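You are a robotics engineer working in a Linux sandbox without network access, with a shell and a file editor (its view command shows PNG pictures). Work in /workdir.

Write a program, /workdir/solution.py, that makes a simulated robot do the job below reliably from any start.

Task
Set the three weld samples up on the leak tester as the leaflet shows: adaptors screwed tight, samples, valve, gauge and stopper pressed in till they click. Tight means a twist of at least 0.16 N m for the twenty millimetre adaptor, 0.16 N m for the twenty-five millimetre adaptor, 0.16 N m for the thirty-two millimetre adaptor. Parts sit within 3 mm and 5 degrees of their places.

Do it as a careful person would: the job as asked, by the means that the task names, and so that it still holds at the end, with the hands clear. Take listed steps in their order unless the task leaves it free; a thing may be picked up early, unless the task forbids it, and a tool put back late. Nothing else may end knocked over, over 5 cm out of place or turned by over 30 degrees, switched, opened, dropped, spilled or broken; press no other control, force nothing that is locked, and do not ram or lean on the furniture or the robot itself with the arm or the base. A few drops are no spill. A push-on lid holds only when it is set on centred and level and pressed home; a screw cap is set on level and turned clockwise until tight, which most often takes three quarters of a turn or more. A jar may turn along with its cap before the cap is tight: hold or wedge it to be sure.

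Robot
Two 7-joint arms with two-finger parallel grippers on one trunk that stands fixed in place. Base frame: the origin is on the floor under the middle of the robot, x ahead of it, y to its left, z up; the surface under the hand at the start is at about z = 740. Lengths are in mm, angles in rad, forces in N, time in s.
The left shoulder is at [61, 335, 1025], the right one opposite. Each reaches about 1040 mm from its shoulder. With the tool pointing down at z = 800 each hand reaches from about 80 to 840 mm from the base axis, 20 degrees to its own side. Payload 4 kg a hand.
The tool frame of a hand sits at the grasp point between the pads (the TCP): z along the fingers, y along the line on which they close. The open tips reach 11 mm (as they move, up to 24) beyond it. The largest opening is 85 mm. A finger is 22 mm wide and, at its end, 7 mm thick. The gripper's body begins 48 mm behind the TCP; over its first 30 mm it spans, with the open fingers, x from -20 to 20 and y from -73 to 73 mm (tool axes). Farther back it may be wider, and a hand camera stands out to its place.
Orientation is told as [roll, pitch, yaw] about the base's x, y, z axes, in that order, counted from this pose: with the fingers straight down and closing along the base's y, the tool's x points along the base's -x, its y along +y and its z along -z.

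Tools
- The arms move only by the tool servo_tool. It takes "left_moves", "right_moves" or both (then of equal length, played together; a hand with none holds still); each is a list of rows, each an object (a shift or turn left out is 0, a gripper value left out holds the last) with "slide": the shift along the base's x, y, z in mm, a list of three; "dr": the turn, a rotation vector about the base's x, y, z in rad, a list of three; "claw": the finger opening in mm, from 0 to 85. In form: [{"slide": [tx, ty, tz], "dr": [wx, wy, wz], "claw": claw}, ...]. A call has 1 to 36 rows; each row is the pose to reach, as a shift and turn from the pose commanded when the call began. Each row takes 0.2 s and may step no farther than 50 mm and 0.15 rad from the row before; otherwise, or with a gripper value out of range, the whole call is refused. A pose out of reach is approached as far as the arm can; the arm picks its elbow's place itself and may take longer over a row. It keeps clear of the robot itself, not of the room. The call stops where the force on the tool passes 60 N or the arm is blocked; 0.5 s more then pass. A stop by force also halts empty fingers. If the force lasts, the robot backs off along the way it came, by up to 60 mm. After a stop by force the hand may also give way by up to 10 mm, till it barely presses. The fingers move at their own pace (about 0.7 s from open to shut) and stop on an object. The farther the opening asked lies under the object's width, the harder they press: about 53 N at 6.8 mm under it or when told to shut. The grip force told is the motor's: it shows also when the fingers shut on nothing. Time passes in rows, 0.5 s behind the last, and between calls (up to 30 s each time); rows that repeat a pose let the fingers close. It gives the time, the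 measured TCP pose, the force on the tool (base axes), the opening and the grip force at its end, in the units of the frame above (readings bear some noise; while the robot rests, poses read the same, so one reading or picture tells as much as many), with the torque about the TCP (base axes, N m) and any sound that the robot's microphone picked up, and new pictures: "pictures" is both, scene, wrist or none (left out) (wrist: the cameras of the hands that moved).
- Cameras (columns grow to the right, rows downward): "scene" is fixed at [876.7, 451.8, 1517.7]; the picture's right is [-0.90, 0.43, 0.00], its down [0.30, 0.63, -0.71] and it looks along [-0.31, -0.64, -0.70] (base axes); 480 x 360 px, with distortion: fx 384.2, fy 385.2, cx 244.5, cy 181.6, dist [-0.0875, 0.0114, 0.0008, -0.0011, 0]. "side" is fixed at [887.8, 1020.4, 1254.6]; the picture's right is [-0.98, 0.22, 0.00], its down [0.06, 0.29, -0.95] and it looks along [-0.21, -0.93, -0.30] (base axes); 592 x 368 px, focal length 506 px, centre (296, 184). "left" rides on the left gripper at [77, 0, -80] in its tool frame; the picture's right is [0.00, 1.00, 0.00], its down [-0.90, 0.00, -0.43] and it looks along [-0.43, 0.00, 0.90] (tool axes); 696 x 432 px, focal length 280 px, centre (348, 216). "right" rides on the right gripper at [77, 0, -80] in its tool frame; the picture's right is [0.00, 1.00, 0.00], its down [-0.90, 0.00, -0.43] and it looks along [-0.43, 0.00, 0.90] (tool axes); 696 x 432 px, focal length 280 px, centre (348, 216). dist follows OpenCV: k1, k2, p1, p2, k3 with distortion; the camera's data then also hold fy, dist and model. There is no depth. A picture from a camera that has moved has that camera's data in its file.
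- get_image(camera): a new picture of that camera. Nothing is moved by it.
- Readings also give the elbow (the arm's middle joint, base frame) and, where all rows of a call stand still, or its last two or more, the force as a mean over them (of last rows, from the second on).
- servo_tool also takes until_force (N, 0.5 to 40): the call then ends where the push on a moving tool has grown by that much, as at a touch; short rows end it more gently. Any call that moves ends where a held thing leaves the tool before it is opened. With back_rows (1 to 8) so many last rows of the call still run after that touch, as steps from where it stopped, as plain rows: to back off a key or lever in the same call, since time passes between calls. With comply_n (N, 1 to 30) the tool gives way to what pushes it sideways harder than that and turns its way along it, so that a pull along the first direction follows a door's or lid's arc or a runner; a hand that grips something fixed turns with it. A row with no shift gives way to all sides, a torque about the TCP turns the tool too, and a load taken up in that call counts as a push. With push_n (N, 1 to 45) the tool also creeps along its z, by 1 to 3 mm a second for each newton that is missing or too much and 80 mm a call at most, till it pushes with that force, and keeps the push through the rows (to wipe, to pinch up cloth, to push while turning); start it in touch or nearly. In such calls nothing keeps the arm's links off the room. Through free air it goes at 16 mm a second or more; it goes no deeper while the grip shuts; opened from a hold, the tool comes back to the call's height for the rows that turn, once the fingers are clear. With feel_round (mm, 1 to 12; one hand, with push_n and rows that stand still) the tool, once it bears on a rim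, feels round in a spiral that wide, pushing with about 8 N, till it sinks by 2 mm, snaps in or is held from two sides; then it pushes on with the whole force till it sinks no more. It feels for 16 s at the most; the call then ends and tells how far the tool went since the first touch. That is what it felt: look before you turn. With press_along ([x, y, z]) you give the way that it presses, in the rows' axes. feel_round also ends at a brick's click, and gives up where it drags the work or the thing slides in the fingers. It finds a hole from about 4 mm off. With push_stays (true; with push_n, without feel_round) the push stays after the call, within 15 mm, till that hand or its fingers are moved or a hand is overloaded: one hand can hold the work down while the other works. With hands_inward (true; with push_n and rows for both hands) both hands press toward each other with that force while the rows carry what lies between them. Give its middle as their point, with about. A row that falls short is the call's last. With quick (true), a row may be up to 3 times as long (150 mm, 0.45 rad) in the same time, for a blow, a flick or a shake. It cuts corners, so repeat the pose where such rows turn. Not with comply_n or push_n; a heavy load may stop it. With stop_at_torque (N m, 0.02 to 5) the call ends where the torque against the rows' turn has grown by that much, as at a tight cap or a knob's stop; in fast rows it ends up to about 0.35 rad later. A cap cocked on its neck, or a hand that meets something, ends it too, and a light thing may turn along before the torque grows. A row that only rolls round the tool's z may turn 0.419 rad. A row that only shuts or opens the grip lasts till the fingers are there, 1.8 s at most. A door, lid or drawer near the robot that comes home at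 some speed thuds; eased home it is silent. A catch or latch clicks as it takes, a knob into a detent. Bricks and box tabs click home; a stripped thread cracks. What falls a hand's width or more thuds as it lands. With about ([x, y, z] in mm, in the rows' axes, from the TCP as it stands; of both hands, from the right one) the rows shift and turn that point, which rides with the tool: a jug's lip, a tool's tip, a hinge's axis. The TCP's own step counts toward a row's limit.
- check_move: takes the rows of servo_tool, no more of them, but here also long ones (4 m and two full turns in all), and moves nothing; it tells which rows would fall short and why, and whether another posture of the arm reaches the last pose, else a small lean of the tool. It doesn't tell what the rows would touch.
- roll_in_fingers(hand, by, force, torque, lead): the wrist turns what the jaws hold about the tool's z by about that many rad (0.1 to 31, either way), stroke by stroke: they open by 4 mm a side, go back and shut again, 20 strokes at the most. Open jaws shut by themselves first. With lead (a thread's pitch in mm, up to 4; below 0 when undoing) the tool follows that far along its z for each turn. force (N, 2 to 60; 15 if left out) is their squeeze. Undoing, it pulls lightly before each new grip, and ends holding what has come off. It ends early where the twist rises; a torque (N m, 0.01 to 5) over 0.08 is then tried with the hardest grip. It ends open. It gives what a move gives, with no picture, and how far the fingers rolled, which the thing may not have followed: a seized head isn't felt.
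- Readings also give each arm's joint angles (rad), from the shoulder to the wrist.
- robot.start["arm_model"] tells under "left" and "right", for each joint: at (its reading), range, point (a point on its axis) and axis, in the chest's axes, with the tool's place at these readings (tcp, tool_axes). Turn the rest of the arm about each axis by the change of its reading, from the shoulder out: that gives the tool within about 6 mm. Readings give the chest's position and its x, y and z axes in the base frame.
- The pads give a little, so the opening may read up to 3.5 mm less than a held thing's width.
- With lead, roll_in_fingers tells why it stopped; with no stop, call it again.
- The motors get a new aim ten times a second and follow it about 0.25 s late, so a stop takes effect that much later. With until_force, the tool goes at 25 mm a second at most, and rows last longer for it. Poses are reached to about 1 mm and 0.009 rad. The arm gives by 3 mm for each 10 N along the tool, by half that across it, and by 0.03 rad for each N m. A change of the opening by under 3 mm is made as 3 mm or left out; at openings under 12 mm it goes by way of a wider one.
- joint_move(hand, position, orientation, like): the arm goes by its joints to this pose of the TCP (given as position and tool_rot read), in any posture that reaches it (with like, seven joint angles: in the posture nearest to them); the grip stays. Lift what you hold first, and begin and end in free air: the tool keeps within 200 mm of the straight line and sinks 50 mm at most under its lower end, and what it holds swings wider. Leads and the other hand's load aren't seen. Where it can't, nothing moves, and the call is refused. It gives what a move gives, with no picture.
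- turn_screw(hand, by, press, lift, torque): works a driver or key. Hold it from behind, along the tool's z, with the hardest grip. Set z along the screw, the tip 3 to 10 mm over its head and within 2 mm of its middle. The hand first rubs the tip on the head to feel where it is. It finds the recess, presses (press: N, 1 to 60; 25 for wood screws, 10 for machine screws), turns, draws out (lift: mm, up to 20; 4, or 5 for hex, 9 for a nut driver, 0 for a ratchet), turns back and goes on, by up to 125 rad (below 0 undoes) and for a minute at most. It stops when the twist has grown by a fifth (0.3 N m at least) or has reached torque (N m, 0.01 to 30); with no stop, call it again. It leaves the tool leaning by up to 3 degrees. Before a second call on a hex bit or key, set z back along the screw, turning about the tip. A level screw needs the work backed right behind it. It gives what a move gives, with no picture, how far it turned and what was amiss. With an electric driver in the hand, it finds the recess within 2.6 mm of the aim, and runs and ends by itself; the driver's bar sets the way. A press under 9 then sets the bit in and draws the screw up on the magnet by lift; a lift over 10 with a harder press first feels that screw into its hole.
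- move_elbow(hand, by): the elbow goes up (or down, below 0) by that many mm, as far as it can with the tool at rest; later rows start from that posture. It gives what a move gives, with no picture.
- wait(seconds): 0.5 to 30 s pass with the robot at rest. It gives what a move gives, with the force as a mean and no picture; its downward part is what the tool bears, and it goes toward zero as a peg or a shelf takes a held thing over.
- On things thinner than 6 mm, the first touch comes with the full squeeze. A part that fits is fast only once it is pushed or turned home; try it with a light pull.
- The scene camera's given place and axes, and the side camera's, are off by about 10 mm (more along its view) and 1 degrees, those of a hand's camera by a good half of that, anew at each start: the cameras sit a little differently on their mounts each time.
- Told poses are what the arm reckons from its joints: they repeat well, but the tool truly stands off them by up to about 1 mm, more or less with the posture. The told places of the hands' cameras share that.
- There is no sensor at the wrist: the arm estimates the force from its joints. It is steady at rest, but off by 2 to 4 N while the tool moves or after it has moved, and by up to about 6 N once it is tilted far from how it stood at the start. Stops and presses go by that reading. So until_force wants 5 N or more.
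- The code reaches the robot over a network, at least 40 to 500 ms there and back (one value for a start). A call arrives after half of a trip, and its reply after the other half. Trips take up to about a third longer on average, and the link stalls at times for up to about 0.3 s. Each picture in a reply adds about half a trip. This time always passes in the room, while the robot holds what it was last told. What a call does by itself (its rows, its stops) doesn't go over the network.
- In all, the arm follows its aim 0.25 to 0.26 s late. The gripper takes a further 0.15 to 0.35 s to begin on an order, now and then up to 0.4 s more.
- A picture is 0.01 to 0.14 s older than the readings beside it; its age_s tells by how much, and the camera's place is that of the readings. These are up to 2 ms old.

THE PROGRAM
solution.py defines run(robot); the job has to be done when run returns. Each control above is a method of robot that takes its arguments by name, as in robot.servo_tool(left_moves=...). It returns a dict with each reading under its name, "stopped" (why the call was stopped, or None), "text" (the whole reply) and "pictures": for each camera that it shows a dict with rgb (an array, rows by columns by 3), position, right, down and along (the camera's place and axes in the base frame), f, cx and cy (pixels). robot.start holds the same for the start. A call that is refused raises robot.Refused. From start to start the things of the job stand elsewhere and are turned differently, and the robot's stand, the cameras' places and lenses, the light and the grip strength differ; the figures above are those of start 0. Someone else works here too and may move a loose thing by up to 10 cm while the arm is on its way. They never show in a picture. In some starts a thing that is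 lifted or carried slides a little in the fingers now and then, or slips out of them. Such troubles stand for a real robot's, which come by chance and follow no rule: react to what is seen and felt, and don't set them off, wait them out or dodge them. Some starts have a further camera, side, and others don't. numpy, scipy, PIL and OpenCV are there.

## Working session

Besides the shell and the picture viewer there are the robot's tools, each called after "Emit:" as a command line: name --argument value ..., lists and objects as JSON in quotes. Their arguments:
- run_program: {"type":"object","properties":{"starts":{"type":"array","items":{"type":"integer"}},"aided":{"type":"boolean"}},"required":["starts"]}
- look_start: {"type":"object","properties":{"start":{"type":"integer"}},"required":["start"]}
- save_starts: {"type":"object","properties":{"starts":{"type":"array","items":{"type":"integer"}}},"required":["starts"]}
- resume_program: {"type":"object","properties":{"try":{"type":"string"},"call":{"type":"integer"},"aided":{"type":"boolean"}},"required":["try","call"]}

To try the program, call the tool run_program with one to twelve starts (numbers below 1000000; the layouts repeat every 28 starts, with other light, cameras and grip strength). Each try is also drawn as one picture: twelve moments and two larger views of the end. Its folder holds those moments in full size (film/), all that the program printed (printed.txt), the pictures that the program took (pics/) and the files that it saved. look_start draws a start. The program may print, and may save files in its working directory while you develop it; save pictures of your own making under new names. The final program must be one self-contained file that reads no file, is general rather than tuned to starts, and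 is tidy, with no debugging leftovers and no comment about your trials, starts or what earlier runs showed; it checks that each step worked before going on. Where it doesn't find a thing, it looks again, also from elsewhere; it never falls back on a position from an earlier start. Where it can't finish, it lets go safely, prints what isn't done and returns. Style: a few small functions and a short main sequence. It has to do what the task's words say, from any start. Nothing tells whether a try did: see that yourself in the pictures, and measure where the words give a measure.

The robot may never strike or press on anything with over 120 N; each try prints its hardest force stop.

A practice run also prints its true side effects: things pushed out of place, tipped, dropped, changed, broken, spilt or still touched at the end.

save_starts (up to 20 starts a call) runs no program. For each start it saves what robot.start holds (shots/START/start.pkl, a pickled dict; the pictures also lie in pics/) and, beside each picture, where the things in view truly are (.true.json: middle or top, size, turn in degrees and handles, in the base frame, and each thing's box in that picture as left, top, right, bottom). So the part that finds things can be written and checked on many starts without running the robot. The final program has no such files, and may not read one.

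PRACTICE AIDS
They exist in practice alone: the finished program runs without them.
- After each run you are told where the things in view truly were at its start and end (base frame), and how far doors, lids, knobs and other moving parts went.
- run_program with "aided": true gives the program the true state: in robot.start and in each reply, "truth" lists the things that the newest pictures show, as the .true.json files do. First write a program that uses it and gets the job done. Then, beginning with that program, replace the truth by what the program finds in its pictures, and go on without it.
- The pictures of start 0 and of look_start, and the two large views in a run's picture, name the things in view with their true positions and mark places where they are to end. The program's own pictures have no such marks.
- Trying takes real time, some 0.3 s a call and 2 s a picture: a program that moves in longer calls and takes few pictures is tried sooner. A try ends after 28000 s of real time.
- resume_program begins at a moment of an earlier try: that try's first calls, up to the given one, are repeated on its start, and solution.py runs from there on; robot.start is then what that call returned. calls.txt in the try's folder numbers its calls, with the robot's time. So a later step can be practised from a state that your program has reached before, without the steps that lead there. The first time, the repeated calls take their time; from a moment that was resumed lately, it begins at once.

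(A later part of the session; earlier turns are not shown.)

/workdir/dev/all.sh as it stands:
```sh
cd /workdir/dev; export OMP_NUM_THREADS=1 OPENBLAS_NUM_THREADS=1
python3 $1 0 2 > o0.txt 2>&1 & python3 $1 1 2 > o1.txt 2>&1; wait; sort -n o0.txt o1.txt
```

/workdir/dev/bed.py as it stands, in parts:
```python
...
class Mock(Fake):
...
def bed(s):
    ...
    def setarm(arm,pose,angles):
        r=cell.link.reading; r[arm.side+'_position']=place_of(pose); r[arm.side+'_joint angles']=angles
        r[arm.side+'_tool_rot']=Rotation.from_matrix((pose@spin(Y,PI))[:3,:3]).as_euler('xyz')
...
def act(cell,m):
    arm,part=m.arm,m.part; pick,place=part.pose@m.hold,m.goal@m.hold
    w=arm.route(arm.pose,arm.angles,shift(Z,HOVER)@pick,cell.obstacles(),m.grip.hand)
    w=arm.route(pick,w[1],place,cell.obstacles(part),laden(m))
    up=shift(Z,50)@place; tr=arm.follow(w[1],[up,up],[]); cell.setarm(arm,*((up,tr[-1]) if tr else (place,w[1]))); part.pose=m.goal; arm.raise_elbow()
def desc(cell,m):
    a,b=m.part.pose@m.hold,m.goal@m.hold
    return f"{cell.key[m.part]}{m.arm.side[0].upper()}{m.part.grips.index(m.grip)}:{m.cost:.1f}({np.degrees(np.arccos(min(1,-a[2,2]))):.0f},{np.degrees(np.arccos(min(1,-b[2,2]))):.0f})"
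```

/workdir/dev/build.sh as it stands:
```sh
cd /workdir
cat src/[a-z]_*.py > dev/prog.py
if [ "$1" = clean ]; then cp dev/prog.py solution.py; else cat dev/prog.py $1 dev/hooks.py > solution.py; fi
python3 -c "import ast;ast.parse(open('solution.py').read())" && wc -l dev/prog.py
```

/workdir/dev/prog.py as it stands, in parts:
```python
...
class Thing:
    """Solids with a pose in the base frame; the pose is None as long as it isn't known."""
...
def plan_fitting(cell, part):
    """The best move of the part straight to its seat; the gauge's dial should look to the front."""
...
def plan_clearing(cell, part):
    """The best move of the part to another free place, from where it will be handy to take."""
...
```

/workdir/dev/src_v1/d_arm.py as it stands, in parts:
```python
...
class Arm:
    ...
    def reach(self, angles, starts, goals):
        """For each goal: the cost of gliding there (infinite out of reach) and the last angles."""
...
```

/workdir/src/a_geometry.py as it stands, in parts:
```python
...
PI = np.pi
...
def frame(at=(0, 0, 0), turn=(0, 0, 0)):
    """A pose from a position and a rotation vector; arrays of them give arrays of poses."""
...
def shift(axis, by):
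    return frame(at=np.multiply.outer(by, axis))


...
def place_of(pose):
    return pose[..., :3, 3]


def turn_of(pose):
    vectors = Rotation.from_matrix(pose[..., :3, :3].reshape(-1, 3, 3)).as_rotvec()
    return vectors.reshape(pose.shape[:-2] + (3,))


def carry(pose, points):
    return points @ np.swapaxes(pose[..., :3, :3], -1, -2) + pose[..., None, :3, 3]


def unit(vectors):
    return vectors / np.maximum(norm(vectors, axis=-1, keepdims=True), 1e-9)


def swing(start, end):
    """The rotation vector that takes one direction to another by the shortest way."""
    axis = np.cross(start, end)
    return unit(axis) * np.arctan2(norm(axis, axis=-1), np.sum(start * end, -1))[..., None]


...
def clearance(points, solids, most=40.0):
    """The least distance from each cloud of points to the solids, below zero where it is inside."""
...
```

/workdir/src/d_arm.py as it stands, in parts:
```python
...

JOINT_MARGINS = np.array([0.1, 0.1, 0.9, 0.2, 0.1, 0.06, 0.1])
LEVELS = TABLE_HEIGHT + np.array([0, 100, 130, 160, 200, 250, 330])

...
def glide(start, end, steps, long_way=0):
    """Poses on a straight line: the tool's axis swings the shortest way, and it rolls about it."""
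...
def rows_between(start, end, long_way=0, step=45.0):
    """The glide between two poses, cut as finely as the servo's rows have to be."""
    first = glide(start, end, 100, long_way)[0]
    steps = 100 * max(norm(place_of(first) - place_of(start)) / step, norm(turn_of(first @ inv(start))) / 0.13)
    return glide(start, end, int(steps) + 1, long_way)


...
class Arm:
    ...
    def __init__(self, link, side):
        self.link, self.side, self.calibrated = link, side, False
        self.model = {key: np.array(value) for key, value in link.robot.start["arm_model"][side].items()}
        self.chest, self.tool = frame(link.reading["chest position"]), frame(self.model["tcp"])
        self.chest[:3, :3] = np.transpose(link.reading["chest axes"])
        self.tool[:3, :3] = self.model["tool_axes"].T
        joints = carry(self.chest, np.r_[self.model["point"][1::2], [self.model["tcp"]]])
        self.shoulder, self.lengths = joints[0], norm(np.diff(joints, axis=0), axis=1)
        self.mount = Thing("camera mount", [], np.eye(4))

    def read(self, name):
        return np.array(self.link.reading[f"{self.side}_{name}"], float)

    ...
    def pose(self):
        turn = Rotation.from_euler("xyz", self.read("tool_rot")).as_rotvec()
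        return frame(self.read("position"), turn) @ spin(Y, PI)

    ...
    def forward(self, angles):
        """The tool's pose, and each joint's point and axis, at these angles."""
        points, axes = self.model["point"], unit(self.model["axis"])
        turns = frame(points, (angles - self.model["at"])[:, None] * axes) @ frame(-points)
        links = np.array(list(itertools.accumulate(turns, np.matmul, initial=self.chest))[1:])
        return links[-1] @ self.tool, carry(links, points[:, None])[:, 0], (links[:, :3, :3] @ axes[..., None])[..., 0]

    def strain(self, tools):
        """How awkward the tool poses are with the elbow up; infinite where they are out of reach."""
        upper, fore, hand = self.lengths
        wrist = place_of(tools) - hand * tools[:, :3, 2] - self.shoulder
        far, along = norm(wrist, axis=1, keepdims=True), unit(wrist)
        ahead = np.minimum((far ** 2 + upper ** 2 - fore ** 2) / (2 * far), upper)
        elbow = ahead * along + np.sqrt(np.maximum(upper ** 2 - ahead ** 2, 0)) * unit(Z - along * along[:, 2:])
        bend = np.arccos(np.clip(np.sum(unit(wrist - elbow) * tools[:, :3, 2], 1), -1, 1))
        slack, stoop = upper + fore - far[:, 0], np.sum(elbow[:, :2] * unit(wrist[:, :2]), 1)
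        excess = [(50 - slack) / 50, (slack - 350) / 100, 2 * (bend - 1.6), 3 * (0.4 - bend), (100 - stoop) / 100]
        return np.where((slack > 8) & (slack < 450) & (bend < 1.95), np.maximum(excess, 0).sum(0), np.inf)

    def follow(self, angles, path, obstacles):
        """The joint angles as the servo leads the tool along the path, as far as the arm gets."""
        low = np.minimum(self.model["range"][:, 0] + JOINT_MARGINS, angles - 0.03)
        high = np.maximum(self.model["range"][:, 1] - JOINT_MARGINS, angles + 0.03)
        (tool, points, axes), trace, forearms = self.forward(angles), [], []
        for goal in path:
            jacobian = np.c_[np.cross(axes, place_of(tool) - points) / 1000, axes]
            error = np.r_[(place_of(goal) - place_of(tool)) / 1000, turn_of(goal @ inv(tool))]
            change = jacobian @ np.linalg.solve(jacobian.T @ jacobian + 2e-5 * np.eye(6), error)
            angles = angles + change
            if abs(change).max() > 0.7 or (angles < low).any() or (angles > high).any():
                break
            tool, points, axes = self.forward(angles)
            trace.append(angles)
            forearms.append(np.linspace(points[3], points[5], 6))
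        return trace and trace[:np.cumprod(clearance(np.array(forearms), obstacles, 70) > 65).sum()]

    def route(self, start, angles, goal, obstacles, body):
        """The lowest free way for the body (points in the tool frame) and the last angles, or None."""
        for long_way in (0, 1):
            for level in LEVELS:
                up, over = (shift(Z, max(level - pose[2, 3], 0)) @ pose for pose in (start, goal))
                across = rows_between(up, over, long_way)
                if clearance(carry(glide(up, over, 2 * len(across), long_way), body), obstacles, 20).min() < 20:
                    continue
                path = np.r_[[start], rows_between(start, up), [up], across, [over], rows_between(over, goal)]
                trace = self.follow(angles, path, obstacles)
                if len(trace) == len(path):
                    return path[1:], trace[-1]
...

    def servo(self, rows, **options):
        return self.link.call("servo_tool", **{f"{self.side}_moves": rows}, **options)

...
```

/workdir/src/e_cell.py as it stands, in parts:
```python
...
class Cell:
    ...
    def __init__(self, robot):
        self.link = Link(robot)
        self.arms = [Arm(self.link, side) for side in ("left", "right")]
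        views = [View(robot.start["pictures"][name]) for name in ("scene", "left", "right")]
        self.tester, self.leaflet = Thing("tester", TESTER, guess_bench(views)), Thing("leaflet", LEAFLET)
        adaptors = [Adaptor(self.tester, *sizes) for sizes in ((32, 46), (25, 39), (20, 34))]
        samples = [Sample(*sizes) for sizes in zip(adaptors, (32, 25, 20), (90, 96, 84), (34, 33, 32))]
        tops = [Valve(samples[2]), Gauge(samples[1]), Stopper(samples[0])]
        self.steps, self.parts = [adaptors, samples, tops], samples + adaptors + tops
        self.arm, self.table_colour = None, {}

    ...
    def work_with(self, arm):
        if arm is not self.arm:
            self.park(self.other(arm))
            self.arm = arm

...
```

```bash
cd /workdir; python3 - <<'E'
s=open('src/d_arm.py').read()
a=s.index('    def strain('); b=s.index('    def servo(')
s=s[:a]+'''    def strain(self, tools):
        """How awkward the tool poses are with the elbow up; infinite where they are out of reach."""
        (upper, fore, hand), fingers = self.lengths, tools[:, :3, 2]
        wrist = place_of(tools) - hand * fingers - self.shoulder
        far, along = norm(wrist, axis=1, keepdims=True), unit(wrist)
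        ahead = np.clip((far ** 2 + upper ** 2 - fore ** 2) / (2 * far), 1 - upper, upper - 1)
        elbow = ahead * along + np.sqrt(upper ** 2 - ahead ** 2) * unit(Z - along * along[:, 2:])
        forearm, slack = wrist - elbow, upper + fore - far[:, 0]
        bend = norm(swing(forearm, fingers), axis=1)
        twist = norm(swing(np.cross(elbow, forearm), np.cross(forearm, fingers)), axis=1)
        stoop = np.sum(elbow[:, :2] * unit(wrist[:, :2]), 1)
        excess = [1 - slack / 50, slack / 100 - 3.5, 2 * bend - 3.2, 1.5 - 3 * bend, twist - 1.7, 1 - stoop / 100]
        possible = (slack > 8) & (slack < 470) & (bend > 0.25) & (bend < 1.95) & (twist < 2.5)
        return np.where(possible, np.maximum(excess, 0).sum(0), np.inf)

    def follow(self, angles, path, obstacles):
        """The joint angles as the servo leads the tool along the path, as far as the arm gets."""
        low, high = np.minimum(self.low, angles - 0.1), np.maximum(self.high, angles + 0.1)
        (tool, points, axes), trace, forearms = self.forward(angles), [], []
        for goal in path:
            jacobian = np.c_[np.cross(axes, place_of(tool) - points) / 1000, axes]
            error = np.r_[(place_of(goal) - place_of(tool)) / 1000, turn_of(goal @ inv(tool))]
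            change = jacobian @ np.linalg.solve(jacobian.T @ jacobian + 2e-5 * np.eye(6), error)
            angles = angles + change
            if abs(change).max() > 0.7 or (angles < low).any() or (angles > high).any():
                break
            tool, points, axes = self.forward(angles)
            trace.append(angles)
            forearms.append(np.linspace(points[3], points[5], 6))
        return trace and trace[:np.cumprod(clearance(np.array(forearms), obstacles, 70) > 65).sum()]

    def at_ease(self, angles):
        return bool((angles > self.low).all() and (angles < self.high).all())

    def route(self, start, angles, goal, obstacles, body):
        """The lowest free way for the body (points in the tool frame) and the last angles, or None."""
        for long_way in (0, 1):
            for level in LEVELS:
                up, over = (shift(Z, max(level - pose[2, 3], 0)) @ pose for pose in (start, goal))
                across = rows_between(up, over, long_way)
                if clearance(carry(glide(up, over, 2 * len(across), long_way), body), obstacles, 20).min() < 20:
                    continue
                path = np.r_[[start], rows_between(start, up), [up], across, [over], rows_between(over, goal)]
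                trace = self.follow(angles, path, obstacles)
                if len(trace) == len(path) and self.at_ease(trace[-1]):
                    return path[1:], trace[-1]
                break
        return None

'''+s[b:]
s=s.replace("JOINT_MARGINS = np.array([0.1, 0.1, 0.9, 0.2, 0.1, 0.06, 0.1])\n","JOINT_MARGINS = np.array([[0.1, 0.1, 0.9, 0.2, 0.3, 2.17, 0.2], [0.1, 0.1, 0.9, 0.1, 0.3, 0.06, 0.2]])\n")
s=s.replace('''        self.mount = Thing(''','''        self.low, self.high = self.model["range"].T + JOINT_MARGINS * [[1], [-1]]
        self.mount = Thing(''')
open('src/d_arm.py','w').write(s)
s=open('src/e_cell.py').read()
s=s.replace('''        self.steps, self.parts = [adaptors, samples, tops], samples + adaptors + tops
''','''        self.parts = samples + adaptors + tops
        self.steps = [[step[1], step[0], step[2]] for step in (adaptors, samples, tops)]  # the middle one first
''')
open('src/e_cell.py','w').write(s)
E
sh dev/build.sh; cat > dev/t18.py <<'E'
from bed import *
import warnings; warnings.simplefilter("ignore")
def shut_in(cell,part):
    others=[p for p in cell.parts if p is not part and not p.done]; saved=[p.pose for p in others]
    for step in cell.steps:
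        for p in step:
            if p in others: p.pose=p.seat
        if part in step: break
    m=plan_fitting(cell,part)
    for p,q in zip(others,saved): p.pose=q
    return m is None
for s in ([int(x) for x in sys.argv[1].split(',') if x] if ',' in sys.argv[1] else range(28)[int(sys.argv[1])::2]):
    cell=bed(s); out=f'{s:2d}'; t=time.time(); n=0
    def switch(m):
        global out
        try: cell.work_with(m.arm)
        except Setback:
            out+=f' NOPARK{cell.arm.angles}'; sg=np.sign(cell.arm.shoulder[1]); cell.setarm(cell.arm,frame([270,1.3*cell.arm.shoulder[1],1090],PI*Y),np.array([-.18*sg,-.19,.22*sg,1.88,0,1.45,1.5])); cell.arm=m.arm
        m.arm.calibrated=True; out+=' |'
    for step in cell.steps:
        if step is cell.steps[1]:
            for p in cell.steps[2]:
                if shut_in(cell,p):
                    m=plan_clearing(cell,p)
                    if m and m.arm is not cell.arm: switch(m); m=plan_clearing(cell,p)
                    if m: out+=' PRE '+desc(cell,m); act(cell,m)
        cleared={p:0 for p in step}
        for it in range(14):
            todo=[p for p in step if not p.done]
            if not todo: break
            for p in todo:
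                kind=''; m=plan_fitting(cell,p); n+=1
                if not m and cleared[p]<2: kind='CLR '; m=plan_clearing(cell,p)
                if m: break
            if not m:
                out+=' STUCK:'+','.join(cell.key[p] for p in todo)
                pickle.dump(([p.pose for p in cell.parts],cell.link.reading,cell.arm.side),open(f'cells/stuck{s}.pkl','wb'))
                for p in todo: p.pose=p.seat; p.done=True
                break
            if m.arm is not cell.arm: switch(m); continue
            out+=' '+kind+desc(cell,m); act(cell,m); cleared[p]+=bool(kind)
            if not kind: m.part.done=not isinstance(m.part,Gauge) or m.goal[:3,0]@cell.tester.pose[:3,0]<-0.99
    print(out,f'{(time.time()-t):.0f}s',flush=True)
E
sh dev/all.sh t18.py | sed -E 's/ (a[0-9]+|s[0-9]+|sto|val)[LR][01]:[01]\.[0-9]\([0-9,]+\)/./g'
```

```text
939 dev/prog.py
 0.. STUCK:a32 PRE gauR0:2.3(9,9) |. |. s20R0:3.1(18,75) gauR0:1.8(36,60) | valL1:2.0(29,60) |. 4s
 1... PRE valR0:2.7(15,15) |..... STUCK:gau 4s
 2... PRE gauR0:2.0(6,6) |. NOPARK[ 0.06  1.16 -0.01  1.02 -1.25  1.55  2.22] |. s20R0:2.0(18,75) gauR0:1.9(46,50). STUCK:val 6s
 3... PRE gauL2:2.6(24,24). STUCK:s32,s20 gauL0:2.5(46,50) NOPARK[-0.3   0.6  -0.85  1.87  2.    0.03  1.67] | valR1:2.5(14,75). 4s
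 4... PRE.. | s20L0:2.5(18,75) STUCK:s25. STUCK:gau,val 8s
 5... PRE valL0:2.0(1,1).. STUCK:s32.. STUCK:gau 5s
 6... s25R0:2.9(18,75) |. s20L0:3.0(16,90) NOPARK[-0.16  1.14 -0.03  1.73 -1.44  1.58  2.89] | gauR0:3.2(6,90) CLR. valR1:2.7(1,90). 9s
 7... PRE valR1:2.1(14,14). |. STUCK:s20 | gauR0:1.8(21,75) |.. 5s
 8.... s32L0:2.0(35,50) s20L0:2.3(5,90) gauL0:3.6(6,90) gauL1:0.4(16,16) valL1:2.1(1,90). 6s
 9... PRE gauL2:2.4(21,21) | PRE valR1:2.3(14,14) |... gauL0:3.5(21,75) gauL1:0.3(0,0). |. 5s
10...... NOPARK[-0.43  1.03 -0.72  1.43 -0.35  1.31  2.13] | gauR0:1.9(46,50) CLR. CLR. STUCK:val,sto 12s
11 CLR a25L0:3.2(50,50).... STUCK:s32,s20 gauL0:3.0(36,60). |. 6s
12.... |.. | valR1:2.2(1,90). gauR0:3.3(36,60) 6s
13... PRE gauL2:2.9(10,9).. s20L0:2.2(18,75) CLR gauL0:1.5(9,9) gauL0:4.1(6,90) valL1:2.3(14,75) |. 6s
14... | PRE.. NOPARK[ 0.55  1.31 -0.46  0.81 -0.99  1.11 -1.18] |. CLR s20L1:2.7(10,10). gauL0:5.1(6,90) gauL1:0.3(0,0) valL1:4.6(15,90) stoL1:2.0(16,16) 9s
15... | CLR s25L1:2.8(4,4).. |. gauR0:3.5(21,75) valR1:2.4(1,90). 7s
16... PRE gauL2:2.2(9,9)... | gauR0:3.6(36,60) | gauL1:0.3(0,0).. 5s
17... | PRE gauR2:3.4(24,24) | s25L0:2.0(16,90). STUCK:s32 gauL0:3.4(36,60) gauL1:0.3(0,0). STUCK:sto 8s
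18... PRE valL0:2.7(20,20) s25L0:2.1(16,90). s20L0:2.9(18,75) | gauR0:1.8(21,75) valR1:2.3(14,75). 3s
19... PRE.. s32L0:2.0(18,75) CLR s20L1:2.0(8,5)... STUCK:gau 5s
20... | PRE gauL2:3.3(24,24) |. |.. | gauR0:2.5(6,90) valR1:2.1(1,90). 6s
21... PRE gauL2:2.8(21,21) PRE valL0:2.4(1,1) s25L0:2.2(18,75). CLR s20L0:3.1(50,50) s20L0:2.3(18,75) gauL0:3.5(36,60) gauL1:0.3(0,0).. 6s
22... PRE gauR2:2.7(9,9) PRE.. NOPARK[-0.46  0.99 -0.28  1.61 -1.26  1.18  2.52] | CLR.. s20L0:2.1(25,60) gauL0:3.7(6,90) gauL0:0.9(30,30). STUCK:sto 9s
23.... s32L0:2.1(18,75). | gauR0:3.1(6,90). STUCK:val 4s
24... PRE gauL2:1.9(9,9).. CLR s20L1:3.9(20,20) s20L0:2.9(16,90) CLR gauL0:2.1(9,9) CLR gauL2:2.1(9,9). STUCK:gau,val 5s
25... PRE. s25L0:2.2(18,75) CLR s32L1:3.2(16,16).. gauL0:2.8(6,90). |. 6s
26... PRE... STUCK:s32 NOPARK[-0.18  1.21 -0.03  1.38 -1.65  1.5   2.6 ] | gauR0:2.1(21,75) valR1:2.5(14,75). 5s
27.. STUCK:a25 PRE gauL2:1.9(9,9). s32L0:2.1(16,90). valL1:3.0(15,90). STUCK:gau 6s
```

```bash
cd /workdir && ls && wc -l src/*.py && cat src/a_geometry.py src/b_models.py
```

```text
dev
pics
runs
shots
solution.py
src
start0
  170 src/a_geometry.py
  142 src/b_models.py
  236 src/c_vision.py
  158 src/d_arm.py
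  122 src/e_cell.py
  105 src/f_plan.py
    6 src/g_job.py
  939 total
"""Set three weld samples up on the leak tester: adaptors, then samples, then valve, gauge, stopper.

Every thing is a set of boxes and cylinders. These models are fitted to the pictures of the hand
cameras, and the same models tell which grips and arm moves are free. Units: mm, rad, N.
"""
import itertools
from collections import namedtuple

import cv2
import numpy as np
from numpy.linalg import inv, norm
from scipy.spatial.transform import Rotation

X, Y, Z = np.eye(3)
PI = np.pi
TABLE_HEIGHT = 740.0
GREEN, BLUE, RED, GREY, BLACK, BRASS, WOOD = range(7)  # the most telling colours first


# ---------------------------------------------------------------- geometry

def frame(at=(0, 0, 0), turn=(0, 0, 0)):
    """A pose from a position and a rotation vector; arrays of them give arrays of poses."""
    at, turn = np.broadcast_arrays(np.asarray(at, float), np.asarray(turn, float))
    pose = np.zeros(at.shape[:-1] + (4, 4))
    matrices = Rotation.from_rotvec(turn.reshape(-1, 3).copy()).as_matrix()
    pose[..., :3, :3] = matrices.reshape(at.shape + (3,))
    pose[..., :3, 3] = at
    pose[..., 3, 3] = 1
    return pose


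def shift(axis, by):
    return frame(at=np.multiply.outer(by, axis))


def spin(axis, by):
    return frame(turn=np.multiply.outer(by, axis))


def place_of(pose):
    return pose[..., :3, 3]


def turn_of(pose):
    vectors = Rotation.from_matrix(pose[..., :3, :3].reshape(-1, 3, 3)).as_rotvec()
    return vectors.reshape(pose.shape[:-2] + (3,))


def carry(pose, points):
    return points @ np.swapaxes(pose[..., :3, :3], -1, -2) + pose[..., None, :3, 3]


def unit(vectors):
    return vectors / np.maximum(norm(vectors, axis=-1, keepdims=True), 1e-9)


def swing(start, end):
    """The rotation vector that takes one direction to another by the shortest way."""
    axis = np.cross(start, end)
    return unit(axis) * np.arctan2(norm(axis, axis=-1), np.sum(start * end, -1))[..., None]


def grid(*ranges):
    return np.array(list(itertools.product(*ranges)), float)


def circle(count):
    return np.arange(count) * 2 * PI / count


def cheapest(costs, count):
    """The indices of the lowest costs that are finite, in their order."""
    return np.argsort(costs)[:min(count, np.isfinite(costs).sum())]


Solid = namedtuple("Solid", "pose half round colour")


def box(x, y, z, colour=BLACK):
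    low, high = np.sort([x, y, z]).T
    return Solid(frame((low + high) / 2), (high - low) / 2, False, colour)


def tube(radius, z, colour=BLACK, at=(0, 0)):
    half = np.array([radius, radius, (z[1] - z[0]) / 2])
    return Solid(frame([*at, np.mean(z)]), half, True, colour)


def rod(start, end, radius, colour=BLACK):
    along = np.subtract(end, start)
    pose = frame(start, swing(Z, along + 1e-6 * X))
    return moved(pose, [tube(radius, (0, norm(along)), colour)])[0]


def moved(pose, solids):
    return [solid._replace(pose=pose @ solid.pose) for solid in solids]


def skin(solids, step):
    """Points on the surface of the solids, at most a step apart."""
    points = []
    for solid in solids:
        ticks = [np.linspace(-h, h, int(np.ceil(2 * h / step)) + 1) for h in solid.half]
        if solid.round:
            angle, z = grid(circle(int(2 * PI * solid.half[0] / step) + 4), ticks[2]).T
            local = np.c_[solid.half[0] * np.cos(angle), solid.half[0] * np.sin(angle), z]
        else:
            local = grid(*ticks)
            local = local[(abs(local) > solid.half - 1e-6).any(1)]
        points.append(carry(solid.pose, local))
    return np.concatenate(points)


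def clearance(points, solids, most=40.0):
    """The least distance from each cloud of points to the solids, below zero where it is inside."""
    flat = points.reshape(-1, 3).astype(np.float32).T.copy()
    low, high = flat.min(1, initial=np.inf) - most, flat.max(1, initial=-np.inf) + most
    least = np.full(flat.shape[1], most, np.float32)
    for solid in solids:
        axes, middle = solid.pose[:3, :3].astype(np.float32), place_of(solid.pose)
        extent = abs(axes) @ solid.half
        if (middle - extent > high).any() or (middle + extent < low).any():
            continue
        x, y, z = abs(axes.T @ flat - (middle @ axes).astype(np.float32)[:, None])
        a, b, c = solid.half.tolist()
        side = np.sqrt(x * x + y * y) - a if solid.round else np.maximum(x - a, y - b)
        np.minimum(least, np.maximum(side, z - c), out=least)
    return least.reshape(points.shape[:-1]).min(-1)


def cast(eye, points, solids):
    """What each ray from the eye through a point meets first: (share of the way, index or -1)."""
    nearest, which = np.full(len(points), np.inf), np.full(len(points), -1)
    for index, solid in enumerate(solids):
        start = (eye - place_of(solid.pose)) @ solid.pose[:3, :3]
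        way = ((points - eye) @ solid.pose[:3, :3] + 1e-9).T
        ends = np.array([-solid.half - start, solid.half - start])[..., None] / way
        enter, leave = ends.min(0).max(0), ends.max(0).min(0)
        if solid.round:
            square = way[0] ** 2 + way[1] ** 2
            middle = -(start[:2] @ way[:2]) / square
            chord = middle ** 2 - (start[:2] @ start[:2] - solid.half[0] ** 2) / square
            chord = np.sqrt(np.maximum(chord, 0))
            enter, leave = np.maximum(enter, middle - chord), np.minimum(leave, middle + chord)
        hit = (enter < leave) & (enter > 0) & (enter < nearest)
        nearest[hit], which[hit] = enter[hit], index
    return nearest, which


def edges(solid, eye, step):
    """Points on a solid's edges and outline as seen from the eye, and the edges' directions."""
    def line(middle, axis):
        count = int(2 * solid.half @ axis / step + 0.5)
        along = (np.arange(count) - (count - 1) / 2) * step
        return middle + np.outer(along, axis), np.tile(axis, (count, 1))

    if solid.round:
        radius, _, half = solid.half
        x, y, _ = (eye - place_of(solid.pose)) @ solid.pose[:3, :3]
        rim = spin(Z, circle(int(2 * PI * radius / step) + 6))[:, :3, :3]
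        pieces = [(rim @ [radius, 0, end], rim @ Y) for end in (-half, half)]
        grazing = np.arctan2(y, x) + np.array([-1, 1]) * np.arccos(min(radius / (np.hypot(x, y) + 1e-9), 1))
        pieces += [line(radius * side, Z) for side in spin(Z, grazing)[:, :3, 0]]
    else:
        pieces = [line(np.roll([0, a, b], k) * solid.half, np.eye(3)[k]) for k in range(3) for a in (-1, 1) for b in (-1, 1)]
    points, directions = map(np.concatenate, zip(*pieces))
    return carry(solid.pose, points), directions @ solid.pose[:3, :3].T


# ---------------------------------------------------------------- the hand and its grips

PLAY = 4.0  # between each open finger and the part
LEANS = np.radians([0, 180] + [side * lean for side in (-1, 1)
                               for lean in (8, 16, 30, 40, 50, 60, 75, 90, 105, 120, 135, 150)])


def finger_reach(gap):
    """How far the finger tips stand beyond the tool's point at this opening."""
    return np.sqrt(57.15 ** 2 - (gap / 2 - 5.3) ** 2) - 32.6


def hand_solids(gap, play=0.0):
    """The gripper in its tool frame, with room to open by the play; the fingers' ends come first."""
    tip, inner, outer = finger_reach(gap), gap / 2, gap / 2 + play
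    finger = [box((-11, 11), (inner, outer + 6.5), (tip - 37.5, tip)),
              box((-8, 8), (inner + 6.5, outer + 12.5), (tip - 45, tip - 6.5)),
              box((-14, 14), (inner + 2, outer + 31), (tip - 58, tip - 44)),
              box((-19, 19), (0, outer + 31), (-88, tip - 54))]
    return [solid for link in finger for solid in [link] + moved(spin(Z, PI), [link])] + [
        box((-20, 20), (-42, 42), (-100, -48)), box((-55, 40), (-30, 30), (-125, -85)),
        tube(38, (-170, -100)), tube(46, (-340, -170)), box((62, 98), (-16, 16), (-140, -82)),
        box((35, 72), (-46, 46), (-168, -138))]


class Grip:
    """The ways to hold a part across one stretch of its axis, as tool poses in the part's frame."""

    def __init__(self, shape, low, high, width, cost=0.0, spins=circle(24)):
        self.width, self.opening = width, width + 2 * PLAY
        hand, tip = hand_solids(width, PLAY), finger_reach(width)
        self.fingers, self.body = skin(hand[:4], 7.5), skin(hand[4:], 22)
        self.hand = np.r_[self.fingers[::3], self.body]
        self.open_pads = skin(hand_solids(self.opening)[:2], 7.5)
        height, lean, depth = grid(np.arange(low + 3, high, 6), LEANS, [1, 5, 9, 14]).T
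        holds = shift(Z, height) @ spin(Y, PI + lean) @ shift(Z, depth - tip)
        across, _, along = carry(inv(holds), np.outer(np.arange(low, high) + 0.5, Z)).T
        contact = np.sum((abs(across) < 11) & (along < tip - 2) & (along > tip - 36), 0)
        holds, spun = spin(Z, np.array(spins))[:, None] @ holds, spin(Z, spins[0]) @ holds
        free = (clearance(carry(spun, self.fingers), shape) > -0.3) & (clearance(carry(spun, self.body), shape) > 4)
        costs = cost + np.maximum(1 - contact / 22, 0) + (14 - depth) / 40
        usable = free & (contact >= 7)
        self.holds, self.costs = holds[:, usable].reshape(-1, 4, 4), np.tile(costs[usable], len(spins))


# ---------------------------------------------------------------- the things of the job

class Thing:
    """Solids with a pose in the base frame; the pose is None as long as it isn't known."""

    def __init__(self, name, shape, pose=None):
        self.name, self.shape, self.pose = name, shape, pose

    @property
    def solids(self):
        return [] if self.pose is None else moved(self.pose, self.shape)


class Part(Thing):
    """A loose part. Its z axis runs from the end that is put in to the end that stays on top.

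    It goes into its base's mouth (a point in the base's frame) by the given depth."""

    def __init__(self, name, shape, lying, grips, base, mouth, depth):
        super().__init__(name, shape)
        self.base, self.mouth, self.depth, self.done = base, mouth, depth, False
        self.grips = [Grip(shape, *grip) for grip in grips]
        self.skin = skin(shape, 4)
        self.length = self.skin[:, 2].max()
        self.rests = np.array([self.grounded(spin(Y, lean)) for lean in np.radians([0, 180, lying])])

    def grounded(self, attitude):
        """The attitude, shifted so that the part stands or lies on z = 0 with its middle over 0."""
        pose = attitude @ shift(Z, -self.length / 2)
        return shift(Z, -carry(pose, self.skin)[:, 2].min()) @ pose

    @property
    def middle(self):
        return place_of(self.pose @ shift(Z, self.length / 2))

    @property
    def seat(self):
        """Its upright pose when it is home in its base."""
        return frame(place_of(self.base.pose @ frame(self.mouth)) - self.depth * Z)


class Adaptor(Part):
    def __init__(self, tester, bore, width):
        shape = [tube(width / 2, (0, 28), BRASS), tube(width / 2 - 1, (28, 32), BLUE),
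                 tube(bore / 2, (32, 32.1), BRASS)]
        mouth = (0, NIPPLES[bore][0], 43)
        super().__init__(f"{bore} mm adaptor", shape, -90, [(0, 28, width)], tester, mouth, 9)


class Sample(Part):
    def __init__(self, adaptor, bore, length, socket):
        neck = length - socket
        shape = [tube(bore / 2, (0, neck), GREEN), tube(bore / 2 + 4.5, (neck, length), GREEN)]
        grips = [(neck, length, bore + 9), (0, neck, bore, 0.3)]
        super().__init__(f"{bore} mm sample", shape, np.degrees(4.5 / neck) - 90, grips, adaptor, 32 * Z, 18)


class Valve(Part):
    def __init__(self, sample):
        shape = [tube(9.8, (0, 12), BRASS), tube(14.5, (12, 26), BRASS), tube(8, (26, 44), BRASS),
                 tube(3, (44, 50), BRASS), tube(15, (50, 58), RED)]
        super().__init__("valve", shape, -89, [(12, 26, 29), (50, 58, 30)], sample, sample.length * Z, 11)


class Gauge(Part):
    """Its dial looks along its x axis; its bright rim mirrors the table."""

    def __init__(self, sample):
        case = moved(frame([0, 0, 56], PI / 2 * Y), [tube(25, (-9, 9), WOOD), tube(24, (-10, 10), GREY)])
        shape = [tube(12.3, (0, 12), BRASS), tube(17, (12, 26), BRASS), tube(6, (26, 31), BRASS)] + case
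        grips = [(50, 62, 50, 0, [0, PI]), (42, 70, 20, 0.3, [PI / 2, -PI / 2]), (12, 26, 34, 0.5, [0, PI])]
        super().__init__("gauge", shape, -96, grips, sample, sample.length * Z, 11)


class Stopper(Part):
    def __init__(self, sample):
        shape = [tube(15.8, (0, 12)), tube(20.5, (12, 26)), tube(15, (26, 40))]
        super().__init__("stopper", shape, -90, [(12, 26, 41), (26, 40, 30, 0.2)], sample, sample.length * Z, 11)


# In the tester's frame x points to the wall, y along the tester, and z = 0 is the table's top.
NIPPLES = {20: (90, 6.6), 25: (0, 8.35), 32: (-90, 10.5)}  # bore: place along the tester, radius
TESTER = [box((-28, 28), (-125, 125), (0, 32), GREY)] + [
    tube(radius, (32, 43), BRASS, at=(0, along)) for along, radius in NIPPLES.values()]
TABLE = [box((-225, 325), (-385, 385), (-30, 0), WOOD)]
FITTINGS = [box((-22, 22), (-150, 150), (0, 7)), box((28, 78), (-7, 7), (0, 23), BLUE),
            box((-125, 75), (217, 273), (0, 17), WOOD), box((-125, 75), (-273, -217), (0, 17), WOOD)]
ROOM = [box((-2000, 2000), (-2000, 2000), (-500, 0)), box((325, 900), (-2000, 2000), (0, 2000)),
        box((-2000, 2000), (-2000, -1120), (0, 2000))]
UNSEEN = [box((90, 330), (-280, 280), (0, 275)), box((-235, 315), (-380, 380), (0, 100)),
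          box((240, 900), (-2000, -500), (0, 2000)), box((240, 900), (500, 2000), (0, 2000))]
EASEL = frame([-96.5, 0, 4], PI / 6 * Y)
LEAFLET = moved(EASEL, [box((0, 2), (-210, 210), (0, 299), GREY)])
LEAFLET_ROOM = moved(EASEL, [box((-1, 25), (-211, 211), (-10, 302))])
ROBOT = [box((-130, 130), (-450, 450), (690, 760)), tube(70, (0, 1700))]
```

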